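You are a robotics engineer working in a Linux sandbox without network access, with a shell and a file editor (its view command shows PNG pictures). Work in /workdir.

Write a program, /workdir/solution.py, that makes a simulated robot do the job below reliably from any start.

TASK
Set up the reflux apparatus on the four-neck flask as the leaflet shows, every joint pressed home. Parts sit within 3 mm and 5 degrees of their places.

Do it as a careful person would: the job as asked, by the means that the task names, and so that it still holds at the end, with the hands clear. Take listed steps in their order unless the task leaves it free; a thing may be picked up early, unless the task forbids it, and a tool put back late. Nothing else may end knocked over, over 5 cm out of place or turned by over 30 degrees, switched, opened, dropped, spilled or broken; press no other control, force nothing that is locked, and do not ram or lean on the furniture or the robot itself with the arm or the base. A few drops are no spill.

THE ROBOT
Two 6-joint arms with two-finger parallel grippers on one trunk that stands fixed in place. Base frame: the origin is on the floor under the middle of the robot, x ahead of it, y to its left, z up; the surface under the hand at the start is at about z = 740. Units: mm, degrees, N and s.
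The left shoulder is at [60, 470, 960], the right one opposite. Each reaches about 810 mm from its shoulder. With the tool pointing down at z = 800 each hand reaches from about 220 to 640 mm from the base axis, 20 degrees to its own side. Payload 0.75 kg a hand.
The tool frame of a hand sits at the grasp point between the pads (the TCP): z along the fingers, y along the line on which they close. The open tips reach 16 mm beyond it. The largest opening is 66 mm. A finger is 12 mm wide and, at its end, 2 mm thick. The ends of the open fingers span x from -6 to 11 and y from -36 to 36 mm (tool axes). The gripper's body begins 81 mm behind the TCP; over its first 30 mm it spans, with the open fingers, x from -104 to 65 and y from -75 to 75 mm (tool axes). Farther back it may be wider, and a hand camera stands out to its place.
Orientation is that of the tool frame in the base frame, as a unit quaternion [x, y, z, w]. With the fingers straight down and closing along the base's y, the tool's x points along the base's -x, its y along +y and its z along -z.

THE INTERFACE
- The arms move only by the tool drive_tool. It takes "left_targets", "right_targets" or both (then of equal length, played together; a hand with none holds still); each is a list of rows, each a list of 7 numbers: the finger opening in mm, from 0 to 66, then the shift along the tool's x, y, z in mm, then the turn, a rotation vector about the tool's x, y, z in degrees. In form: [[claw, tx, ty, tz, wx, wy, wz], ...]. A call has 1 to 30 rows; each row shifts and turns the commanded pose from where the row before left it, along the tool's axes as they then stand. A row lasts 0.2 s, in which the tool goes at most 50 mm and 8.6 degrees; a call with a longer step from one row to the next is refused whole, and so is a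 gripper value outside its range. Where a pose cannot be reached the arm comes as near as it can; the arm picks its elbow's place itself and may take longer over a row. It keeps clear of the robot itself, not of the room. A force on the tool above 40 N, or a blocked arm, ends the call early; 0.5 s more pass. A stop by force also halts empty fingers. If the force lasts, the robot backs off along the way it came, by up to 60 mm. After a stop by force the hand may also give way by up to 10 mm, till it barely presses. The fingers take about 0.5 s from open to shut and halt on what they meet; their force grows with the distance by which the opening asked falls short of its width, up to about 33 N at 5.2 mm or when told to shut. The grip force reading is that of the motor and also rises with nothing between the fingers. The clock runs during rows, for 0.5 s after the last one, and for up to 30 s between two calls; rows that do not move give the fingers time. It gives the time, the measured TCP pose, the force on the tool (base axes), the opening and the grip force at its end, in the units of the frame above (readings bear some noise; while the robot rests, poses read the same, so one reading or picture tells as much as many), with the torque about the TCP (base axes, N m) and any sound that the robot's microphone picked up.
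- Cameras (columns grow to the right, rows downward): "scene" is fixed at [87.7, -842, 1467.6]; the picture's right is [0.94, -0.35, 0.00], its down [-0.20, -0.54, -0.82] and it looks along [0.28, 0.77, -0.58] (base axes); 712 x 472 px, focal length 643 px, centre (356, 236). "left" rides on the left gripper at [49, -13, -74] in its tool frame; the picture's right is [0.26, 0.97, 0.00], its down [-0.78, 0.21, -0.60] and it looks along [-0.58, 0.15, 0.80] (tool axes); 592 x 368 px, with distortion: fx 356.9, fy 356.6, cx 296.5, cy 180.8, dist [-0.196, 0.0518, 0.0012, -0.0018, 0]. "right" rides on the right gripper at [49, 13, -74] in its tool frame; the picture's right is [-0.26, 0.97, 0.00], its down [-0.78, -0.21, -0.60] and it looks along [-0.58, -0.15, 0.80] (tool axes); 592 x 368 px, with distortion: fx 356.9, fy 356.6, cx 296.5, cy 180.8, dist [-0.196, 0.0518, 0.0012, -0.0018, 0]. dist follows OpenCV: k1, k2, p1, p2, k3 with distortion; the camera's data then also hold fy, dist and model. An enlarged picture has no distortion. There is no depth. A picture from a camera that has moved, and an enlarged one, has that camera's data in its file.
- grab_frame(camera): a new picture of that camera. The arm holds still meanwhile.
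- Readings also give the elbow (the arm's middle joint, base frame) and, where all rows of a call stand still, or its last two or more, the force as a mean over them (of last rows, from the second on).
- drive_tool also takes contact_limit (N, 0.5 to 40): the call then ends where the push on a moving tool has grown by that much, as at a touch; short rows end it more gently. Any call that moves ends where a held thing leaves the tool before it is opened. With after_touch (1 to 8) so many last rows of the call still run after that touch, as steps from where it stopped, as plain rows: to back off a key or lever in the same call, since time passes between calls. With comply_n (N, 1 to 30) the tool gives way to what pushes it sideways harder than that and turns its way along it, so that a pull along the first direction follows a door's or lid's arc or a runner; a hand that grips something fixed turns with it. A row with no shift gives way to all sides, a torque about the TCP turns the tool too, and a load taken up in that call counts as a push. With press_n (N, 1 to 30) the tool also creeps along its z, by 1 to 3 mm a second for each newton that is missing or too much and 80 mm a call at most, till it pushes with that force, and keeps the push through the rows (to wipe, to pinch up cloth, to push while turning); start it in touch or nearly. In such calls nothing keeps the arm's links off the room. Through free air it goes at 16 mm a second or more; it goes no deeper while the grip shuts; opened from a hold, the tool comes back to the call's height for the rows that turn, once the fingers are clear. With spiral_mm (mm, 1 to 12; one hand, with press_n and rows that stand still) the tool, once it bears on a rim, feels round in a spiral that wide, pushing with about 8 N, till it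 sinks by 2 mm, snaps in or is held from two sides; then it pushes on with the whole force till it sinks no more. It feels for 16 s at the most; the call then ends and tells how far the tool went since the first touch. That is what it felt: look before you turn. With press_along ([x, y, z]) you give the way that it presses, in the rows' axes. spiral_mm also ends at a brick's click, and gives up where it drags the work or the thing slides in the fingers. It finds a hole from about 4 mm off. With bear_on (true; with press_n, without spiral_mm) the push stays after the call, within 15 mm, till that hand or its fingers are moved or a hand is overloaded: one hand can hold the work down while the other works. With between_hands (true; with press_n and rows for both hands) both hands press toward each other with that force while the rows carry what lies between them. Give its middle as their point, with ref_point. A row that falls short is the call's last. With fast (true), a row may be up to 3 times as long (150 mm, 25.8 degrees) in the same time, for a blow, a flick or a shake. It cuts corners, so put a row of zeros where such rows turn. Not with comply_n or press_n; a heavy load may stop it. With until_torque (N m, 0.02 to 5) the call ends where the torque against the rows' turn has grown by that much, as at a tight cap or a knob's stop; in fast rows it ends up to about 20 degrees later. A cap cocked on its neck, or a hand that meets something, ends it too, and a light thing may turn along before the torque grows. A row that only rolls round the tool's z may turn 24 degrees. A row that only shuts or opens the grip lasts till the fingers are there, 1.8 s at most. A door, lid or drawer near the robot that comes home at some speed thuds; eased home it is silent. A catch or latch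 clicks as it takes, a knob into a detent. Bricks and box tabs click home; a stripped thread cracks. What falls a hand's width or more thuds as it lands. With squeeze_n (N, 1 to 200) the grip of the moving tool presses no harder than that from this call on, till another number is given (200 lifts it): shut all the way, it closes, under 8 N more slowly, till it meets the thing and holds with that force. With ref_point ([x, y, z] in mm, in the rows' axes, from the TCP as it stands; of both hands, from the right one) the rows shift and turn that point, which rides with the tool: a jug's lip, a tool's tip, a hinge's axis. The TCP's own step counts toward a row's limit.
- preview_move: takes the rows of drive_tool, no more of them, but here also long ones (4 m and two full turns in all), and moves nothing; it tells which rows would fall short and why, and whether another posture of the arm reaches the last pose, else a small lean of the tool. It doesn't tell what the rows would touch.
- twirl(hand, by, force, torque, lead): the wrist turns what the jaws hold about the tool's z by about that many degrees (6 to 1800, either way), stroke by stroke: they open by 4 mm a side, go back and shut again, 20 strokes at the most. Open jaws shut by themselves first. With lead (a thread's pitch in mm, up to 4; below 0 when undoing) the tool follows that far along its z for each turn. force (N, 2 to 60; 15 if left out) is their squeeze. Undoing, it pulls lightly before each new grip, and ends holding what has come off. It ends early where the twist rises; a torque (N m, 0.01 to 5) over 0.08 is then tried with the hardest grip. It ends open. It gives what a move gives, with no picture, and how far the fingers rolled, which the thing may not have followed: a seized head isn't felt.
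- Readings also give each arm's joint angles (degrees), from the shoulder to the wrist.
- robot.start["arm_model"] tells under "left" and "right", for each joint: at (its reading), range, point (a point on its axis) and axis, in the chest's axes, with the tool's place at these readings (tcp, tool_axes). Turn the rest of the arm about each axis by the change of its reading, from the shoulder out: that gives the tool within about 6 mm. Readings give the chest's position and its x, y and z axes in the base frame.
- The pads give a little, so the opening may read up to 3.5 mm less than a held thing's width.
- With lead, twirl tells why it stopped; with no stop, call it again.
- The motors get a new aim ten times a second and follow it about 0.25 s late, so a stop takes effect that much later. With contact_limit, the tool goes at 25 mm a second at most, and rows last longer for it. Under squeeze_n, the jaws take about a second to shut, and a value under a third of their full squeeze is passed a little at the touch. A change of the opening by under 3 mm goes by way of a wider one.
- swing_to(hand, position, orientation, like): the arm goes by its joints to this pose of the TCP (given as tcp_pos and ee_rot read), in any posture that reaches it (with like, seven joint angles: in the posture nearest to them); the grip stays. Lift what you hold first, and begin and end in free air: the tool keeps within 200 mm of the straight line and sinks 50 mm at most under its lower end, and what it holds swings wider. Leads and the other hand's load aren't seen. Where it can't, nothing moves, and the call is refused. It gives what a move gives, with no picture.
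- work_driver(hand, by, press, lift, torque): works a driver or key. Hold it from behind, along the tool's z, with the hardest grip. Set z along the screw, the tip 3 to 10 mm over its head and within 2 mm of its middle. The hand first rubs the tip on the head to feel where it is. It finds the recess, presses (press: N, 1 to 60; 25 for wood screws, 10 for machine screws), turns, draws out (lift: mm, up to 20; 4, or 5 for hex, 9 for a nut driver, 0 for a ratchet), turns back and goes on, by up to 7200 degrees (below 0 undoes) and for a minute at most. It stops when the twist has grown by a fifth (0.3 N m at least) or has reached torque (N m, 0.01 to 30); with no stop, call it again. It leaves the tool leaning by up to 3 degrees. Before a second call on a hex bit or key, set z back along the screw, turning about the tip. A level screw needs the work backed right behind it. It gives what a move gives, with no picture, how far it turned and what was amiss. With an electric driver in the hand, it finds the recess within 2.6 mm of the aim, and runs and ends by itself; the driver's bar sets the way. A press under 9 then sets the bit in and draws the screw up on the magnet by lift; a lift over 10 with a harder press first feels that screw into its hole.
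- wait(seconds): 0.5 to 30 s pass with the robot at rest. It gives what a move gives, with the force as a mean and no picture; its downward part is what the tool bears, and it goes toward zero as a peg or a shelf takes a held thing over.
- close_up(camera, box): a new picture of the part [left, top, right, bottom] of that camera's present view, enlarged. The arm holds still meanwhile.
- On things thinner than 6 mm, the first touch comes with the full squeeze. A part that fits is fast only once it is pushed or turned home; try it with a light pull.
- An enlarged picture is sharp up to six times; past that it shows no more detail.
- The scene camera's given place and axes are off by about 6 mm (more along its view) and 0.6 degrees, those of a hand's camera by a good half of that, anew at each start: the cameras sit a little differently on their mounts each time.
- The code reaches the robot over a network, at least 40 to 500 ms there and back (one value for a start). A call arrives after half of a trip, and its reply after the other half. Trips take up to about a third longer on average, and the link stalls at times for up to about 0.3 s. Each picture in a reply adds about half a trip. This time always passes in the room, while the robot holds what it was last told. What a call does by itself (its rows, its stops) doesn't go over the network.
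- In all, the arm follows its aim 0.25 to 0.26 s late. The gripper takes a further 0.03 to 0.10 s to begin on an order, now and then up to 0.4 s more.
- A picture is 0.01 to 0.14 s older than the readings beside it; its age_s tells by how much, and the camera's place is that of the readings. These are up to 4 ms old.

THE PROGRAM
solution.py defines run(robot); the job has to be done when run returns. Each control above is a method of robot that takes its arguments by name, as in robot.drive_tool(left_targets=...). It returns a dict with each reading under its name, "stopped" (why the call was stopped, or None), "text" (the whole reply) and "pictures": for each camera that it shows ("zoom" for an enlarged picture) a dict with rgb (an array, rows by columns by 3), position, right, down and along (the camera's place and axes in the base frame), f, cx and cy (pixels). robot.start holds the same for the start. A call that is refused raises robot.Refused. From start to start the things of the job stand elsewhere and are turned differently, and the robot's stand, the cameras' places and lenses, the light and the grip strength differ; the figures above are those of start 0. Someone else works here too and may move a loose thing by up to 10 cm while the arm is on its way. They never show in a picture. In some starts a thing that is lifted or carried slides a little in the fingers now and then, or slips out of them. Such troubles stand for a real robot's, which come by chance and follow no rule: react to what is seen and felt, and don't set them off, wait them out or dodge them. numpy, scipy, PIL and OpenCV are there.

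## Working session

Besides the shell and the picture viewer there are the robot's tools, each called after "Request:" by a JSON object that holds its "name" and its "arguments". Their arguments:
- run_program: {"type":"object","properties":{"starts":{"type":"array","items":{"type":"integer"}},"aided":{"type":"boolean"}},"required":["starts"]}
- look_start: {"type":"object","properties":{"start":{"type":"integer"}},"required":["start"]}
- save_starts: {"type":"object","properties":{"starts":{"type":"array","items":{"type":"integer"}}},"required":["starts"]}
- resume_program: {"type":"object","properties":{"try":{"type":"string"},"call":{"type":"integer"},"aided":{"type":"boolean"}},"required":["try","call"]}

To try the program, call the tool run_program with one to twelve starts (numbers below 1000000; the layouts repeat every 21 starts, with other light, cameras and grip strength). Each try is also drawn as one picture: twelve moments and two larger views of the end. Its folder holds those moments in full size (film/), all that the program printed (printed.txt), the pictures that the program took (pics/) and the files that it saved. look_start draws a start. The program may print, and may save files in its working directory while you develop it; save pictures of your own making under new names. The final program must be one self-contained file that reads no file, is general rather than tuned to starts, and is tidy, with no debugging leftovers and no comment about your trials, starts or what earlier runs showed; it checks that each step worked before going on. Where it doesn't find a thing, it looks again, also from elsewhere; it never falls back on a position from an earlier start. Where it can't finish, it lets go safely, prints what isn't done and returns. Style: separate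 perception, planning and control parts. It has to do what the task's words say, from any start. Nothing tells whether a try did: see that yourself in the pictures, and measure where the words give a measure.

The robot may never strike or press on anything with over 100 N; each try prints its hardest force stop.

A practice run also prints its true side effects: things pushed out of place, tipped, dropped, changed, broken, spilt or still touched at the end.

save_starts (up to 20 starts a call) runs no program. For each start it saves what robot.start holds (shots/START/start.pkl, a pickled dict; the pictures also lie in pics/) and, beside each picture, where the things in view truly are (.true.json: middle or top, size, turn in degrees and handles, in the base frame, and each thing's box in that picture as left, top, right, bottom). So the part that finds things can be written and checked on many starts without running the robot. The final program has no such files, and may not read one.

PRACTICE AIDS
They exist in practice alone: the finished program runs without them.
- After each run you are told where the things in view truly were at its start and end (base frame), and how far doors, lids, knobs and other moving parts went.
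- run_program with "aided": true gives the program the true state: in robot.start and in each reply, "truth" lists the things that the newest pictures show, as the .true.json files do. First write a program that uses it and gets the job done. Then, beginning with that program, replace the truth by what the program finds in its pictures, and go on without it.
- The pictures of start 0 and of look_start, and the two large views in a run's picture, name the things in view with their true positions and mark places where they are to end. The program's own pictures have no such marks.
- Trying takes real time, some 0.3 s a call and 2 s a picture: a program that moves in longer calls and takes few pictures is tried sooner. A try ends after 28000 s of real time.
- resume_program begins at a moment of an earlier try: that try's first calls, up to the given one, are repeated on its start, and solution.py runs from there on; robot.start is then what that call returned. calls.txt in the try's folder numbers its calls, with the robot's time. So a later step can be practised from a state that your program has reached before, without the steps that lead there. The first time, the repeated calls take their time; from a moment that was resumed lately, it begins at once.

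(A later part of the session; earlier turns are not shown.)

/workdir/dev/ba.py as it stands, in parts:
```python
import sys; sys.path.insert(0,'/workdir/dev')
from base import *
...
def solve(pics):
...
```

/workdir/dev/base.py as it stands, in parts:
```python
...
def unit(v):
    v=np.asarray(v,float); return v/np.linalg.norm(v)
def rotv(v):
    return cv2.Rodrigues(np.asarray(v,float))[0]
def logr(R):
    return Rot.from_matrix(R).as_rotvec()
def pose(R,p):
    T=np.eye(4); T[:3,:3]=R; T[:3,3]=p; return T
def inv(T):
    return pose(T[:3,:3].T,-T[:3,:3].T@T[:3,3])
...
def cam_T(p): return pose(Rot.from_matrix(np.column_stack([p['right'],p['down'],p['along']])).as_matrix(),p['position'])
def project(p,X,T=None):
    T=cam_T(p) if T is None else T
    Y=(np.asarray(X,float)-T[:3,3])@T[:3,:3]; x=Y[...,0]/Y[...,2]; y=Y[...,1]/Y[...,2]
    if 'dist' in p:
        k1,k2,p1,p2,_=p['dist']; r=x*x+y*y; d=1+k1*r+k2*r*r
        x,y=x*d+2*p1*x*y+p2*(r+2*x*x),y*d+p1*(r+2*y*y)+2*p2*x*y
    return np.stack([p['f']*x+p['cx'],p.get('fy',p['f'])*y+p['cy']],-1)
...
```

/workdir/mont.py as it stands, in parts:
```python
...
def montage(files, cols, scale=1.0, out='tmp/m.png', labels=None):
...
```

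```bash
cd /workdir; cat > dev/edge.py <<'EOF'
import sys; sys.path.insert(0,'/workdir/dev')
from base import *
from ba import skew, norm_pts
from scipy.ndimage import map_coordinates
Z=np.array([0,0,1.])
class Shape:
    def __init__(s): s.circ=[];s.sil=[];s.seg=[];s.fr=[];s.bx=[];s.sph=[]
    def lathe(s,prof,o=(0,0,0),a=Z,circles=None,sil=None,solid=True):
        o=np.array(o,float);a=np.array(a,float)
        for i,(z,r) in enumerate(prof):
            if circles is None or i in circles: s.circ.append((o+a*z,a,r))
        for i,((z0,r0),(z1,r1)) in enumerate(zip(prof,prof[1:])):
            if abs(z1-z0)<.3: continue
            if sil is None or i in sil: s.sil.append((o+a*z0,o+a*z1,r0,r1))
            if solid: s.fr.append((o+a*z0,o+a*z1,r0,r1))
    def box(s,lo,hi,edges=True,top=False):
        s.bx.append((np.array(lo,float),np.array(hi,float)))
        B=np.array([lo,hi],float)
        if not edges: return
        for ax in range(3):
            for i in (0,1):
                for j in (0,1):
                    p=np.zeros((2,3)); p[:,ax]=B[:,ax]; p[:,(ax+1)%3]=B[i,(ax+1)%3]; p[:,(ax+2)%3]=B[j,(ax+2)%3]
                    if top and p[:,2].min()<B[1,2]: continue
                    s.seg.append((p[0],p[1]))
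    def samples(s,eye,cnt=None):
        X=[];Tn=[];C=[];it=iter(cnt) if cnt else None
        def num(L):
            n=next(it) if it else int(np.clip(L/2.5,3,40)); C.append(n); return (np.arange(n)+.5)/n
        for c,a,r in s.circ:
            u=unit(np.cross(a,[.3,.5,.11]));v=np.cross(a,u);t=2*np.pi*num(6*r)[:,None]
            X.append(c+r*(u*np.cos(t)+v*np.sin(t)));Tn.append(-u*np.sin(t)+v*np.cos(t))
        for c,r in s.sph:
            d=eye-c;L=np.linalg.norm(d);a=d/L;u=unit(np.cross(a,[.3,.5,.11]));v=np.cross(a,u);t=2*np.pi*num(6*r)[:,None]
            X.append(c+a*r*r/L+r*np.sqrt(1-r*r/L/L)*(u*np.cos(t)+v*np.sin(t)));Tn.append(-u*np.sin(t)+v*np.cos(t))
        for c0,c1,r0,r1 in s.sil:
            L=np.linalg.norm(c1-c0);a=(c1-c0)/L;d=eye-c0;h=d@a;u=d-h*a;rho=np.linalg.norm(u);u/=rho;v=np.cross(a,u)
            cs=(r0+(r1-r0)/L*h)/rho
            for sg in(1,-1):
                t=num(L)[:,None]; c=np.clip(cs,-.9,.9);w=u*c+sg*v*np.sqrt(1-c*c);A=c0+r0*w;B=c1+r1*w
                X.append(A+(B-A)*t+(1e4 if abs(cs)>.9 else 0));Tn.append(np.tile(unit(B-A),(len(t),1)))
        for A,B in s.seg:
            t=num(np.linalg.norm(B-A))[:,None]*.9+.05;X.append(A+(B-A)*t);Tn.append(np.tile(unit(B-A),(len(t),1)))
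        return np.vstack(X),np.vstack(Tn),C
    def inside(s,P,m=.15):
        o=np.zeros(P.shape[:-1],bool)
        for c0,c1,r0,r1 in s.fr:
            L=np.linalg.norm(c1-c0);d=P-c0;h=d@((c1-c0)/L);o|=(h>0)&(h<L)&((d*d).sum(-1)-h*h<(r0+(r1-r0)*h/L-m)**2)
        for lo,hi in s.bx: o|=((P>lo+m)&(P<hi-m)).all(-1)
        return o
def dirn(az,tilt):
    az,tilt=np.radians([az,tilt]); return np.array([np.cos(az)*np.sin(tilt),np.sin(az)*np.sin(tilt),np.cos(tilt)])
def socket(s,d,top,a,big=False):
    k='C' if big else 's'
    s.lathe([(-d[k+'len'],d[k+'r0']),(-d['rimh'],d[k+'r1'])],top,a,circles=[])
    s.lathe([(-d['rimh'],d[k+'rim']),(0,d[k+'rim'])],top,a,sil=[],solid=False)
def stand(d):
    s=Shape()
    s.box([d['px0'],-d['py'],0],[d['px1'],d['py'],12],top=True)
    s.lathe([(12,d['mr']),(d['mz'],d['mr'])],circles=[1]); s.fr.append((np.array([0,0,50.]),np.array([0,0,66.]),38,40))
    s.lathe([(12,d['rr']),(d['rz'],d['rr'])],[d['rx'],0,0],circles=[1])
    s.box([d['rx']-d['bw'],-d['bw'],d['bz0']],[d['rx']+d['bw'],d['bw'],d['bz1']])
    s.lathe([(20,d['ar']),(d['rx']-d['bw'],d['ar'])],[0,0,(d['bz0']+d['bz1'])/2],[1,0,0],circles=[])
    s.lathe([(d['cz0'],d['cr']),(d['cz1'],d['cr'])]); s.sph.append((np.array([0,0,d['Sz']]),d['Sr']))
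    socket(s,dict(d,Clen=18),[0,0,d['Cz']],Z,True)
    for k,az in (('L',90),('F',180),('R',270)):
        a=dirn(az,d[k+'t']); socket(s,d,dirn(az,90)*d[k+'r']+Z*d[k+'z'],a)
    return s
def cone(s,d,k='k'): s.lathe([(0,d[k+'r0']),(d[k+'len'],d[k+'r1'])],circles=[0,1])
def septum(d):
    s=Shape(); s.lathe([(0,d['kr0']),(d['se_z'],d['kr1']),(d['se_z'],d['se_r']),(41,d['se_r'])],circles=[0,2,3]); return s
def stopper(d):
    s=Shape(); cone(s,d); s.lathe([(d['klen'],d['st_r']),(d['st_z'],d['st_r'])],circles=[0],sil=[]); s.fr.append((Z*d['st_z'],Z*43,12,12))
    P=[dirn(d['st_a']+45*i,90)*d['st_R'] for i in range(9)]
    for a,b in zip(P,P[1:]): s.seg+=[(a+Z*43.5,b+Z*43.5),(a+Z*d['st_z'],b+Z*d['st_z'])]
    return s
def adapter(d):
    s=Shape(); s.lathe([(0,d['kr0']),(d['klen'],d['kr1']),(d['klen'],d['ad_r']),(d['ad_z'],d['ad_r']),(d['ad_z'],d['ad_R']),(58,d['ad_R'])],circles=[0,2,4,5]); s.circ.append((Z*58,Z,d['ad_h'])); return s
def drying(d):
    s=Shape(); cone(s,d); s.lathe([(d['dr_z0'],d['dr_r']),(d['dr_z1'],d['dr_r'])]); s.lathe([(d['dr_z0'],d['dr_R']),(d['dr_z1'],d['dr_R'])],circles=[],solid=False); s.lathe([(d['dr_z1'],d['dr_r']),(85,d['dr_t'])],circles=[1],sil=[]); return s
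def funnel(d):
    s=Shape(); cone(s,d); socket(s,d,Z*181,Z); s.lathe([(d['fu_z0'],5),(d['fu_z1'],d['fu_r']),(d['fu_z2'],d['fu_r'])],circles=[],solid=False)
    s.lathe([(d['fb0'],d['fbr']),(d['fb1'],d['fbr'])],[0,0,d['fbz']],[0,1,0]); s.box([-d['fhx'],d['fhy0'],d['fbz']-d['fhz']],[d['fhx'],d['fhy1'],d['fbz']+d['fhz']]); return s
def condenser(d):
    s=Shape(); cone(s,d,'K'); socket(s,d,Z*189,Z); s.lathe([(d['co_z0'],d['co_r']),(d['co_z1'],d['co_r'])],circles=[1],solid=False)
    for k in '01': s.lathe([(18,d['cbr']),(d['cbl'],d['cbr'])],[0,0,d['cbz'+k]],[0,1,0],circles=[1])
    return s
def thermo(d):
    s=Shape(); s.lathe([(70,d['th_r']),(d['th_z0'],d['th_r'])],circles=[]); s.lathe([(d['th_z0'],d['th_R']),(d['th_z1'],d['th_R'])]); s.lathe([(d['th_z1'],d['th_r']),(d['th_z2'],d['th_r'])],circles=[1]); return s
def cup(s,d,y,k): s.lathe([(16,d[k+'r']),(d[k+'z']-2,d[k+'r'])],[0,y,0],circles=[]); s.lathe([(d[k+'z']-2,d[k+'R']),(d[k+'z'],d[k+'R'])],[0,y,0],circles=[1],sil=[]); s.circ.append((np.array([0,y,d[k+'z']]),Z,d[k+'i']))
def rack4(d):
    s=Shape(); s.box([-45,-115,0],[45,115,16],top=True)
    for i in range(4): cup(s,d,d['r4y']+d['r4p']*(i-1.5),'u')
    return s
def rack3(d):
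    s=Shape(); s.box([-45,-115,0],[45,115,16],top=True); cup(s,d,d['r3s'],'u'); cup(s,d,d['r3b'],'U')
    s.lathe([(16,d['tr']),(85,d['tr'])],circles=[1]); return s
DIM=dict(px0=-65,px1=112,py=68,mr=51,mz=50,rr=6,rz=236,rx=87,bw=11,bz0=114,bz1=138,ar=4,cz0=121,cz1=130,cr=19.5,Sz=62,Sr=42,Cz=156,Cr0=16,Cr1=17,Crim=18.3,rimh=2.5,slen=22,sr0=10.8,sr1=11.8,srim=13,
 Lt=30,Ft=30,Rt=30,Lr=48.5,Fr=48.5,Rr=48.5,Lz=144,Fz=144,Rz=144,kr0=8.2,kr1=9.4,klen=24,Kr0=13.2,Kr1=14.6,Klen=28,se_z=26,se_r=13,st_r=11.5,st_z=29,st_a=0,st_R=13.3,ad_r=11.3,ad_z=40,ad_R=12.3,ad_h=6,
 dr_z0=42,dr_z1=73,dr_r=12,dr_R=13.5,dr_t=9,fu_z0=58,fu_z1=74,fu_z2=145,fu_r=16,fb0=-14,fb1=17,fbr=6,fbz=47,fhx=11,fhy0=19,fhy1=25,fhz=3,co_z0=52,co_z1=150,co_r=17,cbr=3.5,cbl=38,cbz0=62,cbz1=138,
 th_r=3.5,th_R=6.5,th_z0=135,th_z1=147,th_z2=206,ur=11,uR=12,ui=9.5,uz=39,Ur=16,UR=17,Ui=14.6,Uz=43,r4y=0,r4p=52,r3s=-72,r3b=68,tr=6.5)
BUILD=dict(stand=stand,septum=septum,stopper=stopper,adapter=adapter,drying=drying,funnel=funnel,condenser=condenser,thermo=thermo,rack4=rack4,rack3=rack3)
def flat(x,y,z,yaw): return pose(rotv([0,0,np.radians(yaw)]),[x,y,z])
STEPS=np.array([.6,1.2,2.5,4,6,9,13,18,24,31,39,48,58,70,85,100,120,140,170,200])
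def xf(T,P): return P@T[:3,:3].T+T[:3,3]
def visible(X,eye,shapes,poses):
    d=eye-X; d/=np.linalg.norm(d,axis=1)[:,None]; P=X[:,None]+d[:,None]*STEPS[:,None]; v=np.ones(len(X),bool)
    for k,s in shapes.items():
        Q=xf(inv(poses[k]),P); near=(abs(Q[...,0])<120)&(abs(Q[...,1])<120) if k[:4] in('stan','rack') else (Q[...,0]**2+Q[...,1]**2<40**2)
        o=np.zeros(near.shape,bool); o[near]=s.inside(Q[near]); v&=~o.any(1)
    return v
FING={'right':[[(0,245),(163,130),(182,160),(140,368),(0,368)],[(402,68),(592,100),(592,368),(520,368),(402,108)]],'left':[[(0,110),(200,78),(205,120),(90,368),(0,368)],[(422,135),(592,230),(592,368),(455,368),(408,160)]]}
def finger_free(p,wide,X,T):
    if p['cam']=='scene': return np.ones(len(X),bool)
    m=np.ones((368,592),'u1'); cv2.fillPoly(m,[np.array(q) for q in FING[p['cam']]],0); m=cv2.erode(m,np.ones((13,13)))
    u=np.clip(np.nan_to_num(project(wide,X,T)),0,[591,367]).astype(int); return m[u[:,1],u[:,0]]>0
def view_samples(p,wide,T,shapes,poses,only=None):
    out={}; H,W=p['rgb'].shape[:2]
    for k,s in shapes.items():
        if only and k not in only: continue
        eye=xf(inv(poses[k]),T[:3,3]); X,t,C=s.samples(eye); Xw=xf(poses[k],X); Y=xf(inv(T),Xw)
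        u=project(p,Xw,T); ok=(Y[:,2]>20)&(abs(Y[:,0])<1.1*Y[:,2])&(abs(Y[:,1])<.8*Y[:,2])&(u>6).all(1)&(u<[W-6,H-6]).all(1)&(X[:,0]<5e3)
        i=np.nonzero(ok)[0]
        if len(i)<3: continue
        i=i[finger_free(p,wide,Xw[i],T)]; i=i[visible(Xw[i],T[:3,3],shapes,poses)]
        if len(i)<3: continue
        du=project(p,Xw[i]+.1*t[i]@poses[k][:3,:3].T,T)-u[i]; du/=np.linalg.norm(du,axis=1)[:,None]
        out[k]=dict(i=i,C=C,eye=eye,X=X[i],Xw=Xw[i],u=u[i],t=du,n=du[:,::-1]*[1,-1],sc=p['f']/Y[i,2])
    return out
def search(p,m,reach):
    if 'lin' not in p: p['lin']=np.sqrt(cv2.GaussianBlur(p['rgb'].astype('f4'),(0,0),.7)+10)*22
    R=np.maximum(reach*m['sc'],1.5); K=int(np.ceil(R.max()*2))+2; o=np.arange(-K,K+1)*.5
    P=m['u'][:,None,None]+m['n'][:,None,None]*o[:,None,None]+m['t'][:,None,None]*np.array([-1.5,0,1.5])[:,None]-.5
    P=P.reshape(len(R),-1,2).astype('f4'); I=cv2.remap(p['lin'],P[...,0],P[...,1],cv2.INTER_LINEAR,borderMode=cv2.BORDER_REPLICATE).reshape(len(R),len(o),3,3).mean(2)
    G=np.sqrt(((I[:,2:]-I[:,:-2])**2).mean(2)); o=o[1:-1]
    pk=(G[:,1:-1]>=G[:,2:])&(G[:,1:-1]>G[:,:-2]); S=pk*np.minimum(G[:,1:-1],15)*np.exp(-.5*(o[1:-1]/(R[:,None]*.6))**2)*(abs(o[1:-1])<=R[:,None])
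    j=S.argmax(1)+1; r=np.arange(len(j)); a,b,c=G[r,j-1],G[r,j],G[r,j+1]
    off=o[j]+.25*(a-c)/np.minimum(a-2*b+c,-1e-6); return off,(S.max(1)>0)*np.clip((b-1.5)/5,0,1)
def draw(p,wide,T,shapes,poses,s=2):
    im=cv2.resize(p['rgb'][...,::-1],None,fx=s,fy=s,interpolation=cv2.INTER_CUBIC)
    for k,m in view_samples(p,wide,T,shapes,poses).items():
        for u in m['u']: cv2.circle(im,tuple(np.round((u*s-.5)*16).astype(int)),16,(255,0,255),-1,cv2.LINE_AA,4)
    return im
def fit(pics,wides,Ts,group,dim,poses,reach,free,dim0,poses0,T0,psig,csig=(6,1.5)):
    names=list(poses); nc=max(group)+1; N=len(free)+6*len(names)+6*nc; H=np.zeros((N,N)); g=np.zeros(N)
    shapes={k:BUILD[k](dim) for k in names}; alt={k:{} for k in names}
    for k in names:
        X0,_,C=shapes[k].samples(np.array([200,300,400.]))
        for j,f in enumerate(free):
            s=BUILD[k]({**dim,f:dim[f]+.05})
            if np.abs(s.samples(np.array([200,300,400.]),C)[0]-X0).max()>1e-6: alt[k][j]=s
    allr=[]
    for p,w,gi in zip(pics,wides,group):
        T=Ts[gi]
        for k,m in view_samples(p,w,T,shapes,poses).items():
            off,wt=search(p,m,reach); sig=np.hypot(.5,.15*m['sc']); sc=np.maximum(.35*reach*m['sc'],.5); wt=wt/sig**2/(1+(off/sc)**2)/10
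            JX=np.stack([((project(p,m['Xw']+e*.01,T)-m['u'])*m['n']).sum(1)*100 for e in np.eye(3)],1)
            Jo=np.c_[JX,np.cross(m['Xw']-poses[k][:3,3],JX)]; Jc=-np.c_[JX,np.cross(m['Xw']-T[:3,3],JX)]
            JL=JX@poses[k][:3,:3]; Jd=[np.clip((JL*(s.samples(m['eye'],m['C'])[0][m['i']]-m['X'])).sum(1)*20,-100,100) for s in alt[k].values()]
            J=np.column_stack(Jd+[Jo,Jc]); a=len(free)+6*names.index(k); b=len(free)+6*len(names)+6*gi
            idx=np.r_[list(alt[k]),a:a+6,b:b+6].astype(int); H[np.ix_(idx,idx)]+=J.T@(J*wt[:,None]); g[idx]+=J.T@(wt*off); allr.append((off/m['sc'])[wt>0])
    for j,f in enumerate(free): H[j,j]+=1/9; g[j]+=(dim0[f]-dim[f])/9
    def prior(a,T,Tp,s):
        W=1/np.r_[s[:3],np.radians(s[3:])]**2; H[a:a+6,a:a+6]+=np.diag(W); g[a:a+6]+=W*np.r_[Tp[:3,3]-T[:3,3],logr(Tp[:3,:3]@T[:3,:3].T)]
    for i,k in enumerate(names): prior(len(free)+6*i,poses[k],poses0[k],np.array(psig[k],float))
    for i in range(nc): prior(len(free)+6*len(names)+6*i,Ts[i],T0[i],np.array([csig[0]]*3+[csig[1]]*3))
    d=np.linalg.solve(H,g)*1.3
    for j,f in enumerate(free): dim[f]+=d[j]
    def up(T,v): T[:3,3]+=v[:3]; T[:3,:3]=rotv(v[3:])@T[:3,:3]
    for i,k in enumerate(names): up(poses[k],d[len(free)+6*i:][:6])
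    for i in range(nc): up(Ts[i],d[len(free)+6*len(names)+6*i:][:6])
    r=np.concatenate(allr); return len(r),np.median(abs(r))
EOF
cat > tmp/ef0.py <<'EOF'
import sys; sys.path.insert(0,'/workdir/dev'); sys.path.insert(0,'/workdir')
from edge import *; from mont import montage
D=pickle.load(open('runs/006_start0/data.pkl','rb')); P=D['pics']
def ax(x,y,z,yaw,off): return flat(x,y,z,yaw)@pose(np.eye(3),[0,off,0])
poses=dict(stand=flat(396.5,-149,740,0),septum=flat(283,-95,740,0),stopper=flat(324,-160,740,-53),adapter=flat(430,-278,740,0),drying=flat(501,-217,752,0),
 funnel=flat(452,132,740,-7+180),condenser=ax(316,131,740,168,-10.5*0),thermo=flat(359,70,756,0),rack4=flat(380,-350,740,-90),rack3=flat(359,70,740,-89))
shapes={k:BUILD[k](DIM) for k in poses}
W=[p for p in P if p['box'] is None]
montage([draw(p,p,p['Tfit'],shapes,poses,1.5) for p in [W[0],W[2],W[6],W[7]]],2,1,'tmp/a.png')
EOF
python3 tmp/ef0.py
```

```text
(no output)
```

View /workdir/tmp/a.png

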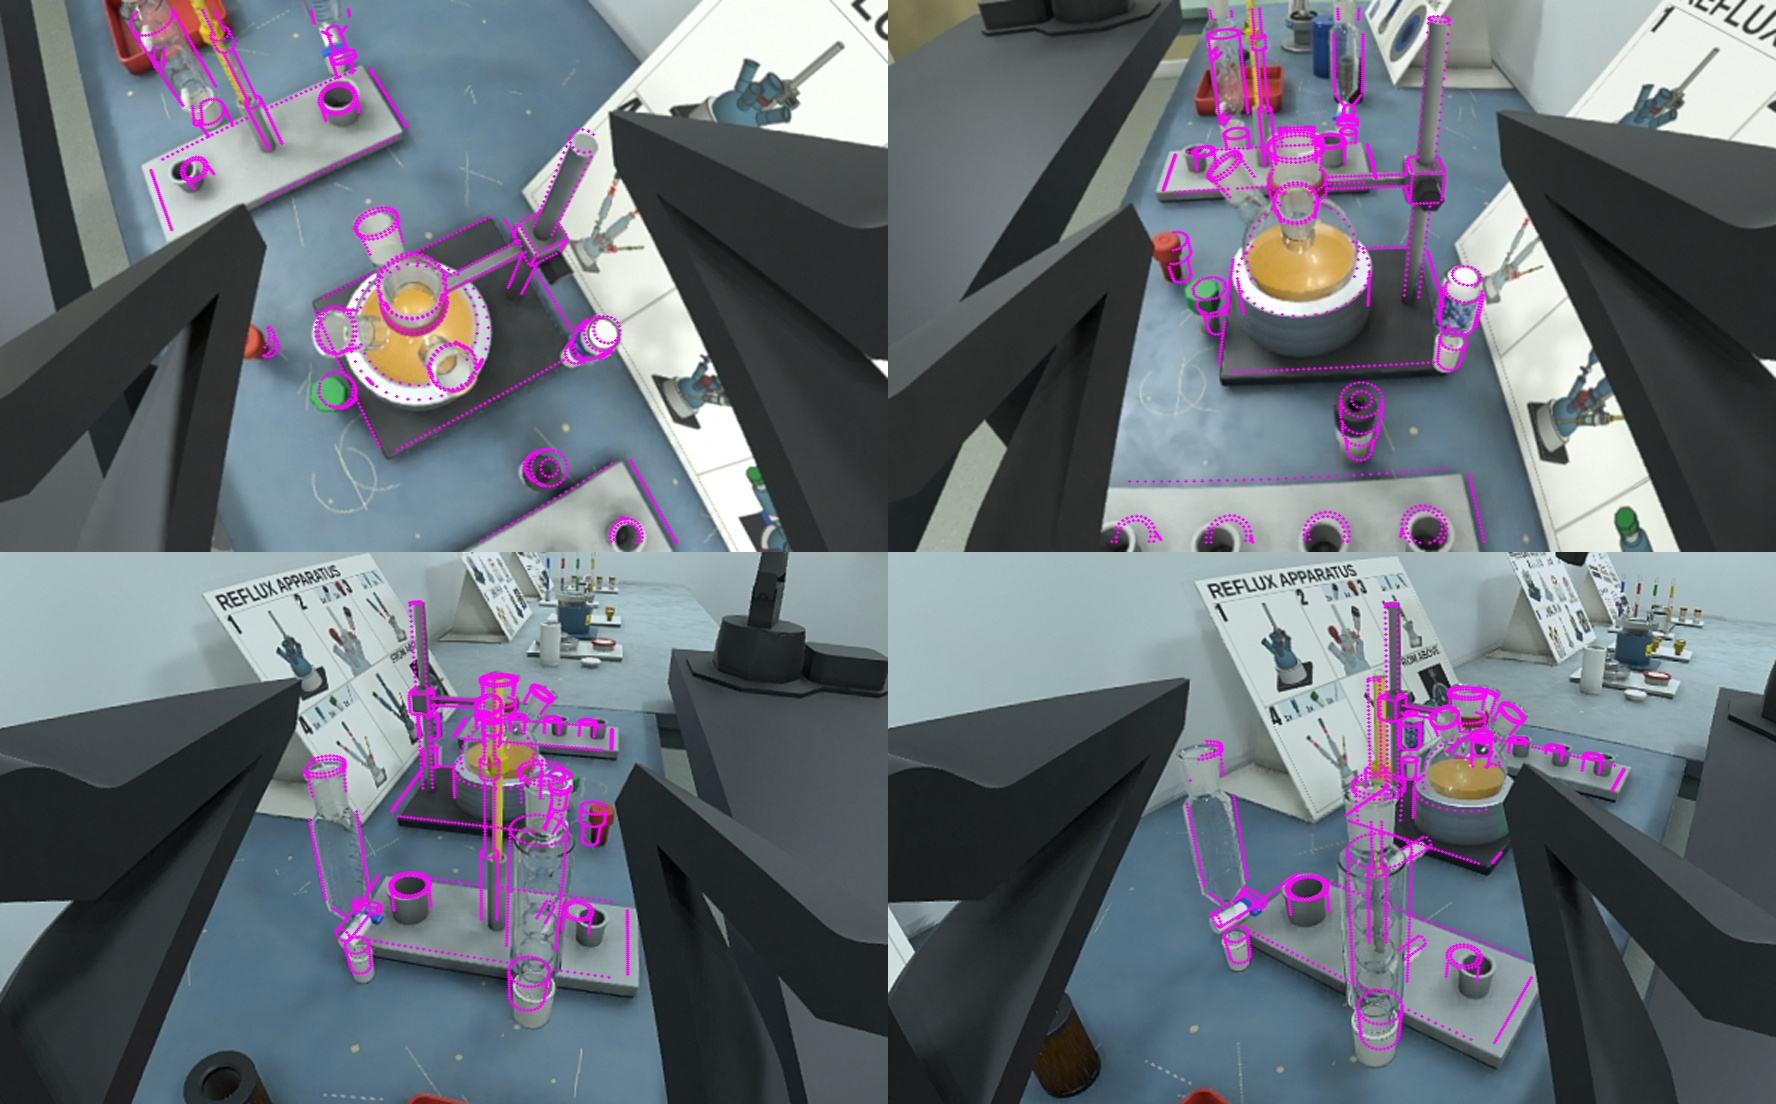

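```bash
cd /workdir; cat > tmp/ef1.py <<'EOF'
import sys; sys.path.insert(0,'/workdir/dev'); sys.path.insert(0,'/workdir')
from edge import *; from mont import montage
import copy
np.set_printoptions(precision=2,suppress=True,linewidth=200)
D=pickle.load(open('runs/006_start0/data.pkl','rb')); P=D['pics']; B=pickle.load(open('runs/005_start0/ba.pkl','rb'))['pics']
def ax(x,y,z,yaw,off): return flat(x,y,z,yaw)@pose(np.eye(3),[0,off,0])
poses=dict(stand=flat(396.5,-149,740,0),septum=flat(283,-95,740,0),stopper=flat(324,-160,740,-53),adapter=flat(430,-278,740,0),drying=flat(501,-217,752,0),
 funnel=ax(452,132,740,-7+180,-3.5),condenser=ax(316,131,740,168,-10.5),thermo=flat(359,70,756,0),rack4=flat(380,-350,740,-90),rack3=flat(359,70,740,-89))
psig={k:[.3,.3,.05,.01,.01,.3] for k in poses}; psig['stand']=[5,5,.05,.01,.01,3]; psig['funnel']=psig['condenser']=[1,1,.05,.01,.01,.3]
pics=[];wides=[];group=[];Ts=[]
for p in P:
    if p['box'] is None: w=p; Ts.append(p['Tfit'].copy())
    pics.append(p);wides.append(w);group.append(len(Ts)-1)
for p in B:
    if p['box'] is None: w=p; Ts.append(p['T'].copy() if p['cam']!='scene' else cam_T(p))
    pics.append(p);wides.append(w);group.append(len(Ts)-1)
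dim=dict(DIM); poses0=copy.deepcopy(poses); T0=copy.deepcopy(Ts)
k=[i for i,p in enumerate(pics) if p['box'] is None]
for reach in (9,9,7,7,6,5,5,4,4,3,3):
    print(reach,fit([pics[i] for i in k],[wides[i] for i in k],Ts,[group[i] for i in k],dim,poses,reach,[] if reach>7 else ['px0','px1','py','r4y','r4p','r3s','r3b','uz','Uz','rz','rx','mz','mr'],DIM,poses0,T0,psig,(10,2)),flush=True)
print({k:round(v,1) for k,v in dim.items() if abs(v-DIM[k])>.01}); print(poses['stand'])
pickle.dump((pics,wides,Ts,group,dim,poses,poses0,T0,psig),open('tmp/ef1.pkl','wb'))
shapes={k:BUILD[k](dim) for k in poses}
montage([draw(pics[k[i]],pics[k[i]],Ts[i],shapes,poses,1.5) for i in (0,2,6,7)],2,1,'tmp/a.png')
EOF
time python3 tmp/ef1.py
```

```text
9 (95673, np.float64(2.346257342746561))
9 (95578, np.float64(1.7859303010189909))
7 (95338, np.float64(1.347208716958391))
7 (94992, np.float64(0.9577592765234199))
6 (94857, np.float64(0.7982630277116235))
5 (94357, np.float64(0.7100051007183756))
5 (94324, np.float64(0.6687363574623362))
4 (93666, np.float64(0.6170471984295743))
4 (93572, np.float64(0.5965316455271337))
3 (92474, np.float64(0.557297115361705))
3 (92448, np.float64(0.5485028314794496))
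{'px0': np.float64(-62.1), 'px1': np.float64(108.7), 'py': np.float64(69.8), 'mr': np.float64(52.9), 'mz': np.float64(54.1), 'rz': np.float64(233.4), 'rx': np.float64(85.7), 'uz': np.float64(36.7), 'Uz': np.float64(41.9), 'r4y': np.float64(0.8), 'r4p': np.float64(56.0), 'r3s': np.float64(-74.9), 'r3b': np.float64(75.8)}
[[   1.     -0.     -0.    400.17]
 [   0.      1.     -0.   -150.03]
 [   0.      0.      1.    740.05]
 [   0.      0.      0.      1.  ]]
real	1m24.476s
user	1m19.693s
sys	0m5.058s
```

View /workdir/tmp/a.png

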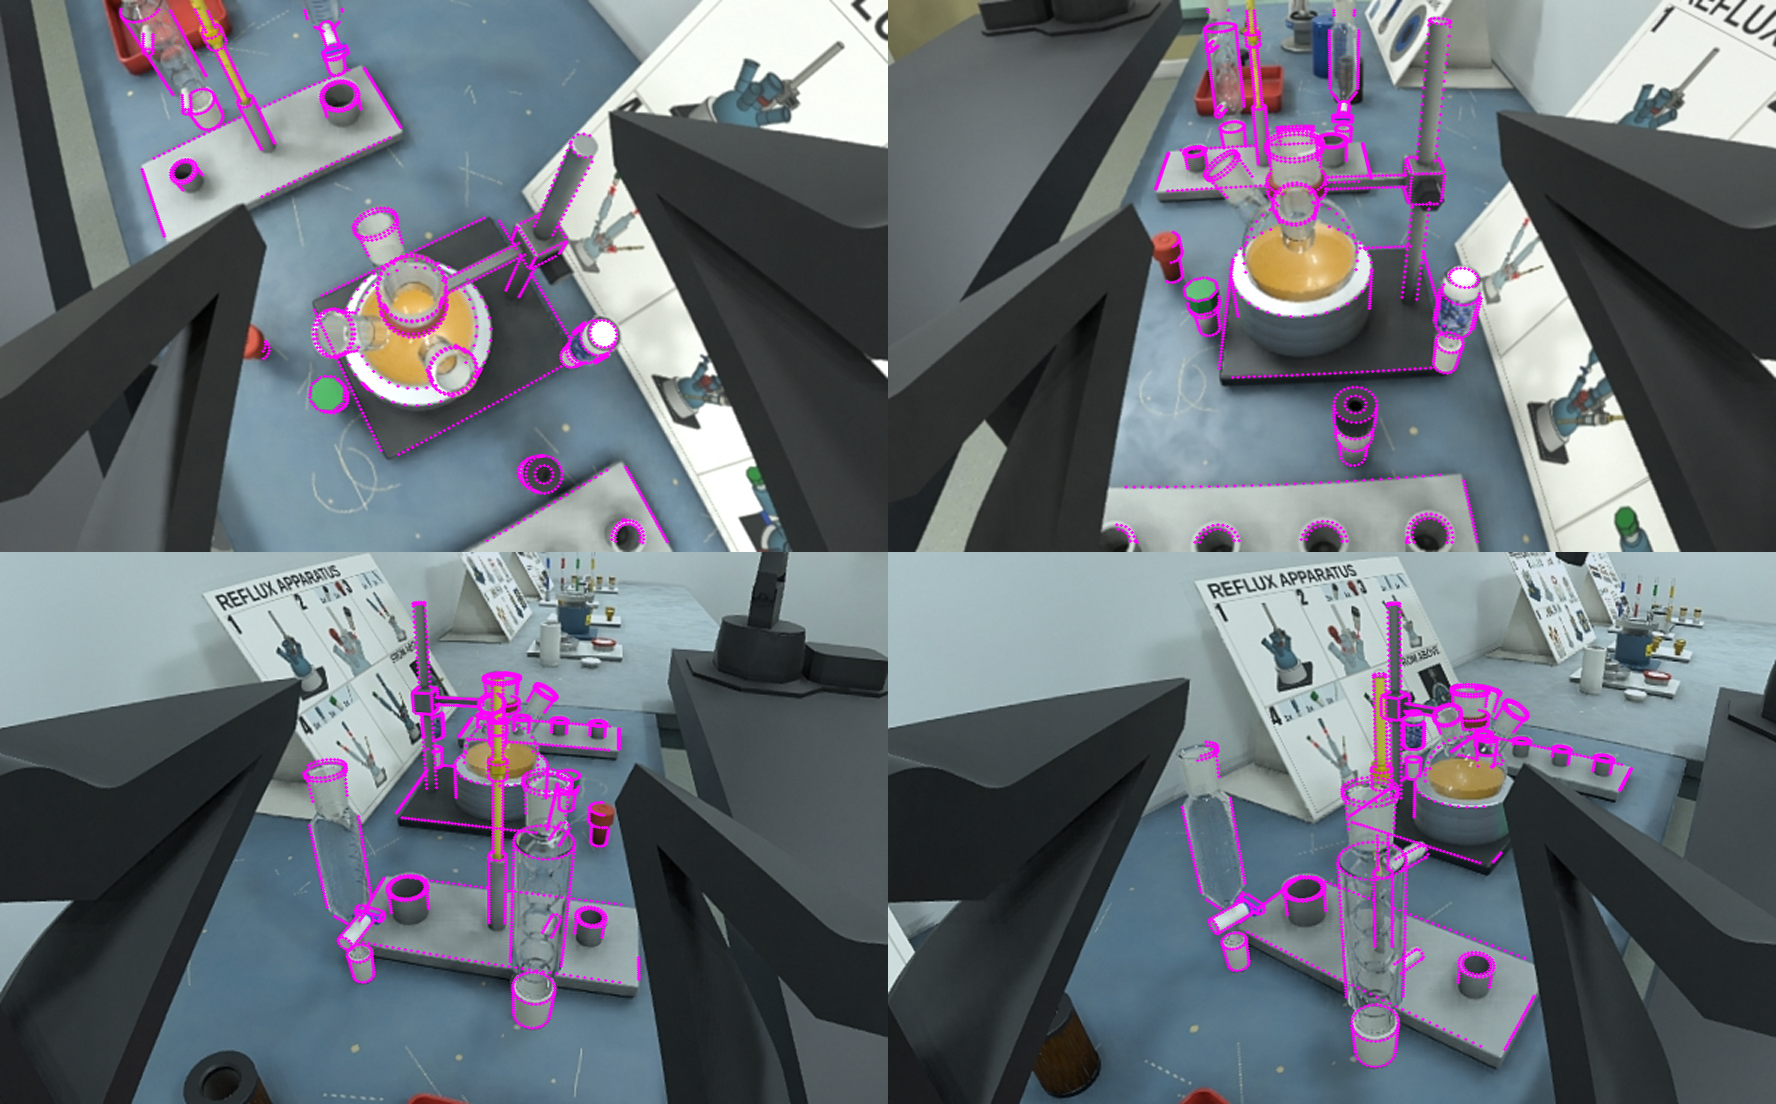

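```bash
cd /workdir; cat > tmp/ef2.py <<'EOF'
import sys; sys.path.insert(0,'/workdir/dev'); sys.path.insert(0,'/workdir')
from edge import *; from mont import montage
np.set_printoptions(precision=2,suppress=True,linewidth=200)
pics,wides,Ts,group,dim,poses,poses0,T0,psig=pickle.load(open('tmp/ef1.pkl','rb'))
dim.update(klen=22,Klen=26)
free=[k for k in DIM if k not in('slen','fu_z0','rimh')]
k=[i for i,p in enumerate(pics) if p['cam']!='scene' and (i<46 or i%3==0)]
for reach in (3,3,2.5,2.5,2,2,2,1.5,1.5,1.5,1.2,1.2,1,1):
    print(reach,fit([pics[i] for i in k],[wides[i] for i in k],Ts,[group[i] for i in k],dim,poses,reach,free,dict(dim),poses0,T0,psig,(10,2)),flush=True)
print({k:float(round(v,1)) for k,v in dim.items()}); print({k:v[:3,3] for k,v in poses.items()})
pickle.dump((pics,wides,Ts,group,dim,poses,poses0,T0,psig),open('tmp/ef2.pkl','wb'))
shapes={k:BUILD[k](dim) for k in poses}
Zs=[i for i in range(46) if pics[i]['box'] is not None]
montage([draw(pics[i],wides[i],Ts[group[i]],shapes,poses,1.1) for i in [Zs[j] for j in (2,4,6,7,8,9,10,-13,-12,-11,-3,-4)]],3,1,'tmp/a.png')
EOF
time python3 tmp/ef2.py
```

```text
3 (63616, np.float64(0.6316633490709165))
3 (63794, np.float64(0.5578497548284618))
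2.5 (63513, np.float64(0.4957354445302349))
2.5 (63907, np.float64(0.4692967991049239))
2 (63091, np.float64(0.43524254728939343))
2 (63135, np.float64(0.4235893043427937))
2 (63159, np.float64(0.41371830788607555))
1.5 (62412, np.float64(0.3898514687803133))
1.5 (62435, np.float64(0.3820474535428931))
1.5 (62436, np.float64(0.3721705684955319))
1.2 (62084, np.float64(0.3551059687087279))
1.2 (62096, np.float64(0.3432091193939111))
1 (62224, np.float64(0.33338319622434287))
1 (62210, np.float64(0.3297640669999583))
{'px0': -61.4, 'px1': 108.7, 'py': 69.6, 'mr': 53.0, 'mz': 55.5, 'rr': 5.9, 'rz': 235.4, 'rx': 85.1, 'bw': 12.2, 'bz0': 117.1, 'bz1': 140.5, 'ar': 4.5, 'cz0': 124.2, 'cz1': 133.5, 'cr': 19.4, 'Sz': 65.0, 'Sr': 41.6, 'Cz': 159.0, 'Cr0': 16.3, 'Cr1': 17.8, 'Crim': 18.2, 'rimh': 2.5, 'slen': 22.0, 'sr0': 10.9, 'sr1': 11.9, 'srim': 13.0, 'Lt': 27.9, 'Ft': 27.6, 'Rt': 27.2, 'Lr': 49.0, 'Fr': 49.2, 'Rr': 49.1, 'Lz': 145.0, 'Fz': 144.8, 'Rz': 145.2, 'kr0': 7.8, 'kr1': 9.6, 'klen': 26.5, 'Kr0': 12.5, 'Kr1': 14.7, 'Klen': 32.2, 'se_z': 28.1, 'se_r': 12.6, 'st_r': 11.1, 'st_z': 28.7, 'st_a': 0.8, 'st_R': 13.4, 'ad_r': 11.1, 'ad_z': 40.8, 'ad_R': 12.0, 'ad_h': 5.7, 'dr_z0': 44.4, 'dr_z1': 76.9, 'dr_r': 11.9, 'dr_R': 13.5, 'dr_t': 9.9, 'fu_z0': 58.0, 'fu_z1': 82.0, 'fu_z2': 145.0, 'fu_r': 16.0, 'fb0': -13.9, 'fb1': 13.9, 'fbr': 6.3, 'fbz': 48.2, 'fhx': 11.5, 'fhy0': 17.0, 'fhy1': 22.5, 'fhz': 1.4, 'co_z0': 52.0, 'co_z1': 152.0, 'co_r': 16.9, 'cbr': 3.5, 'cbl': 36.8, 'cbz0': 66.8, 'cbz1': 142.6, 'th_r': 3.5, 'th_R': 6.3, 'th_z0': 138.1, 'th_z1': 152.0, 'th_z2': 206.4, 'ur': 11.2, 'uR': 13.1, 'ui': 9.3, 'uz': 39.1, 'Ur': 16.2, 'UR': 14.7, 'Ui': 14.7, 'Uz': 44.7, 'r4y': 0.0, 'r4p': 56.2, 'r3s': -75.0, 'r3b': 75.2, 'tr': 7.3}
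{'stand': array([ 400.01, -150.18,  739.95]), 'septum': array([282.92, -94.85, 740.04]), 'stopper': array([ 323.87, -159.86,  740.06]), 'adapter': array([ 430.2 , -278.19,  740.01]), 'drying': array([ 501.29, -217.1 ,  752.03]), 'funnel': array([452.23, 135.79, 740.04]), 'condenser': array([317.73, 141.8 , 740.03]), 'thermo': array([358.96,  70.2 , 756.  ]), 'rack4': array([ 379.9 , -350.65,  739.98]), 'rack3': array([358.85,  70.42, 739.87])}
real	3m33.080s
user	4m13.884s
sys	0m5.125s
```

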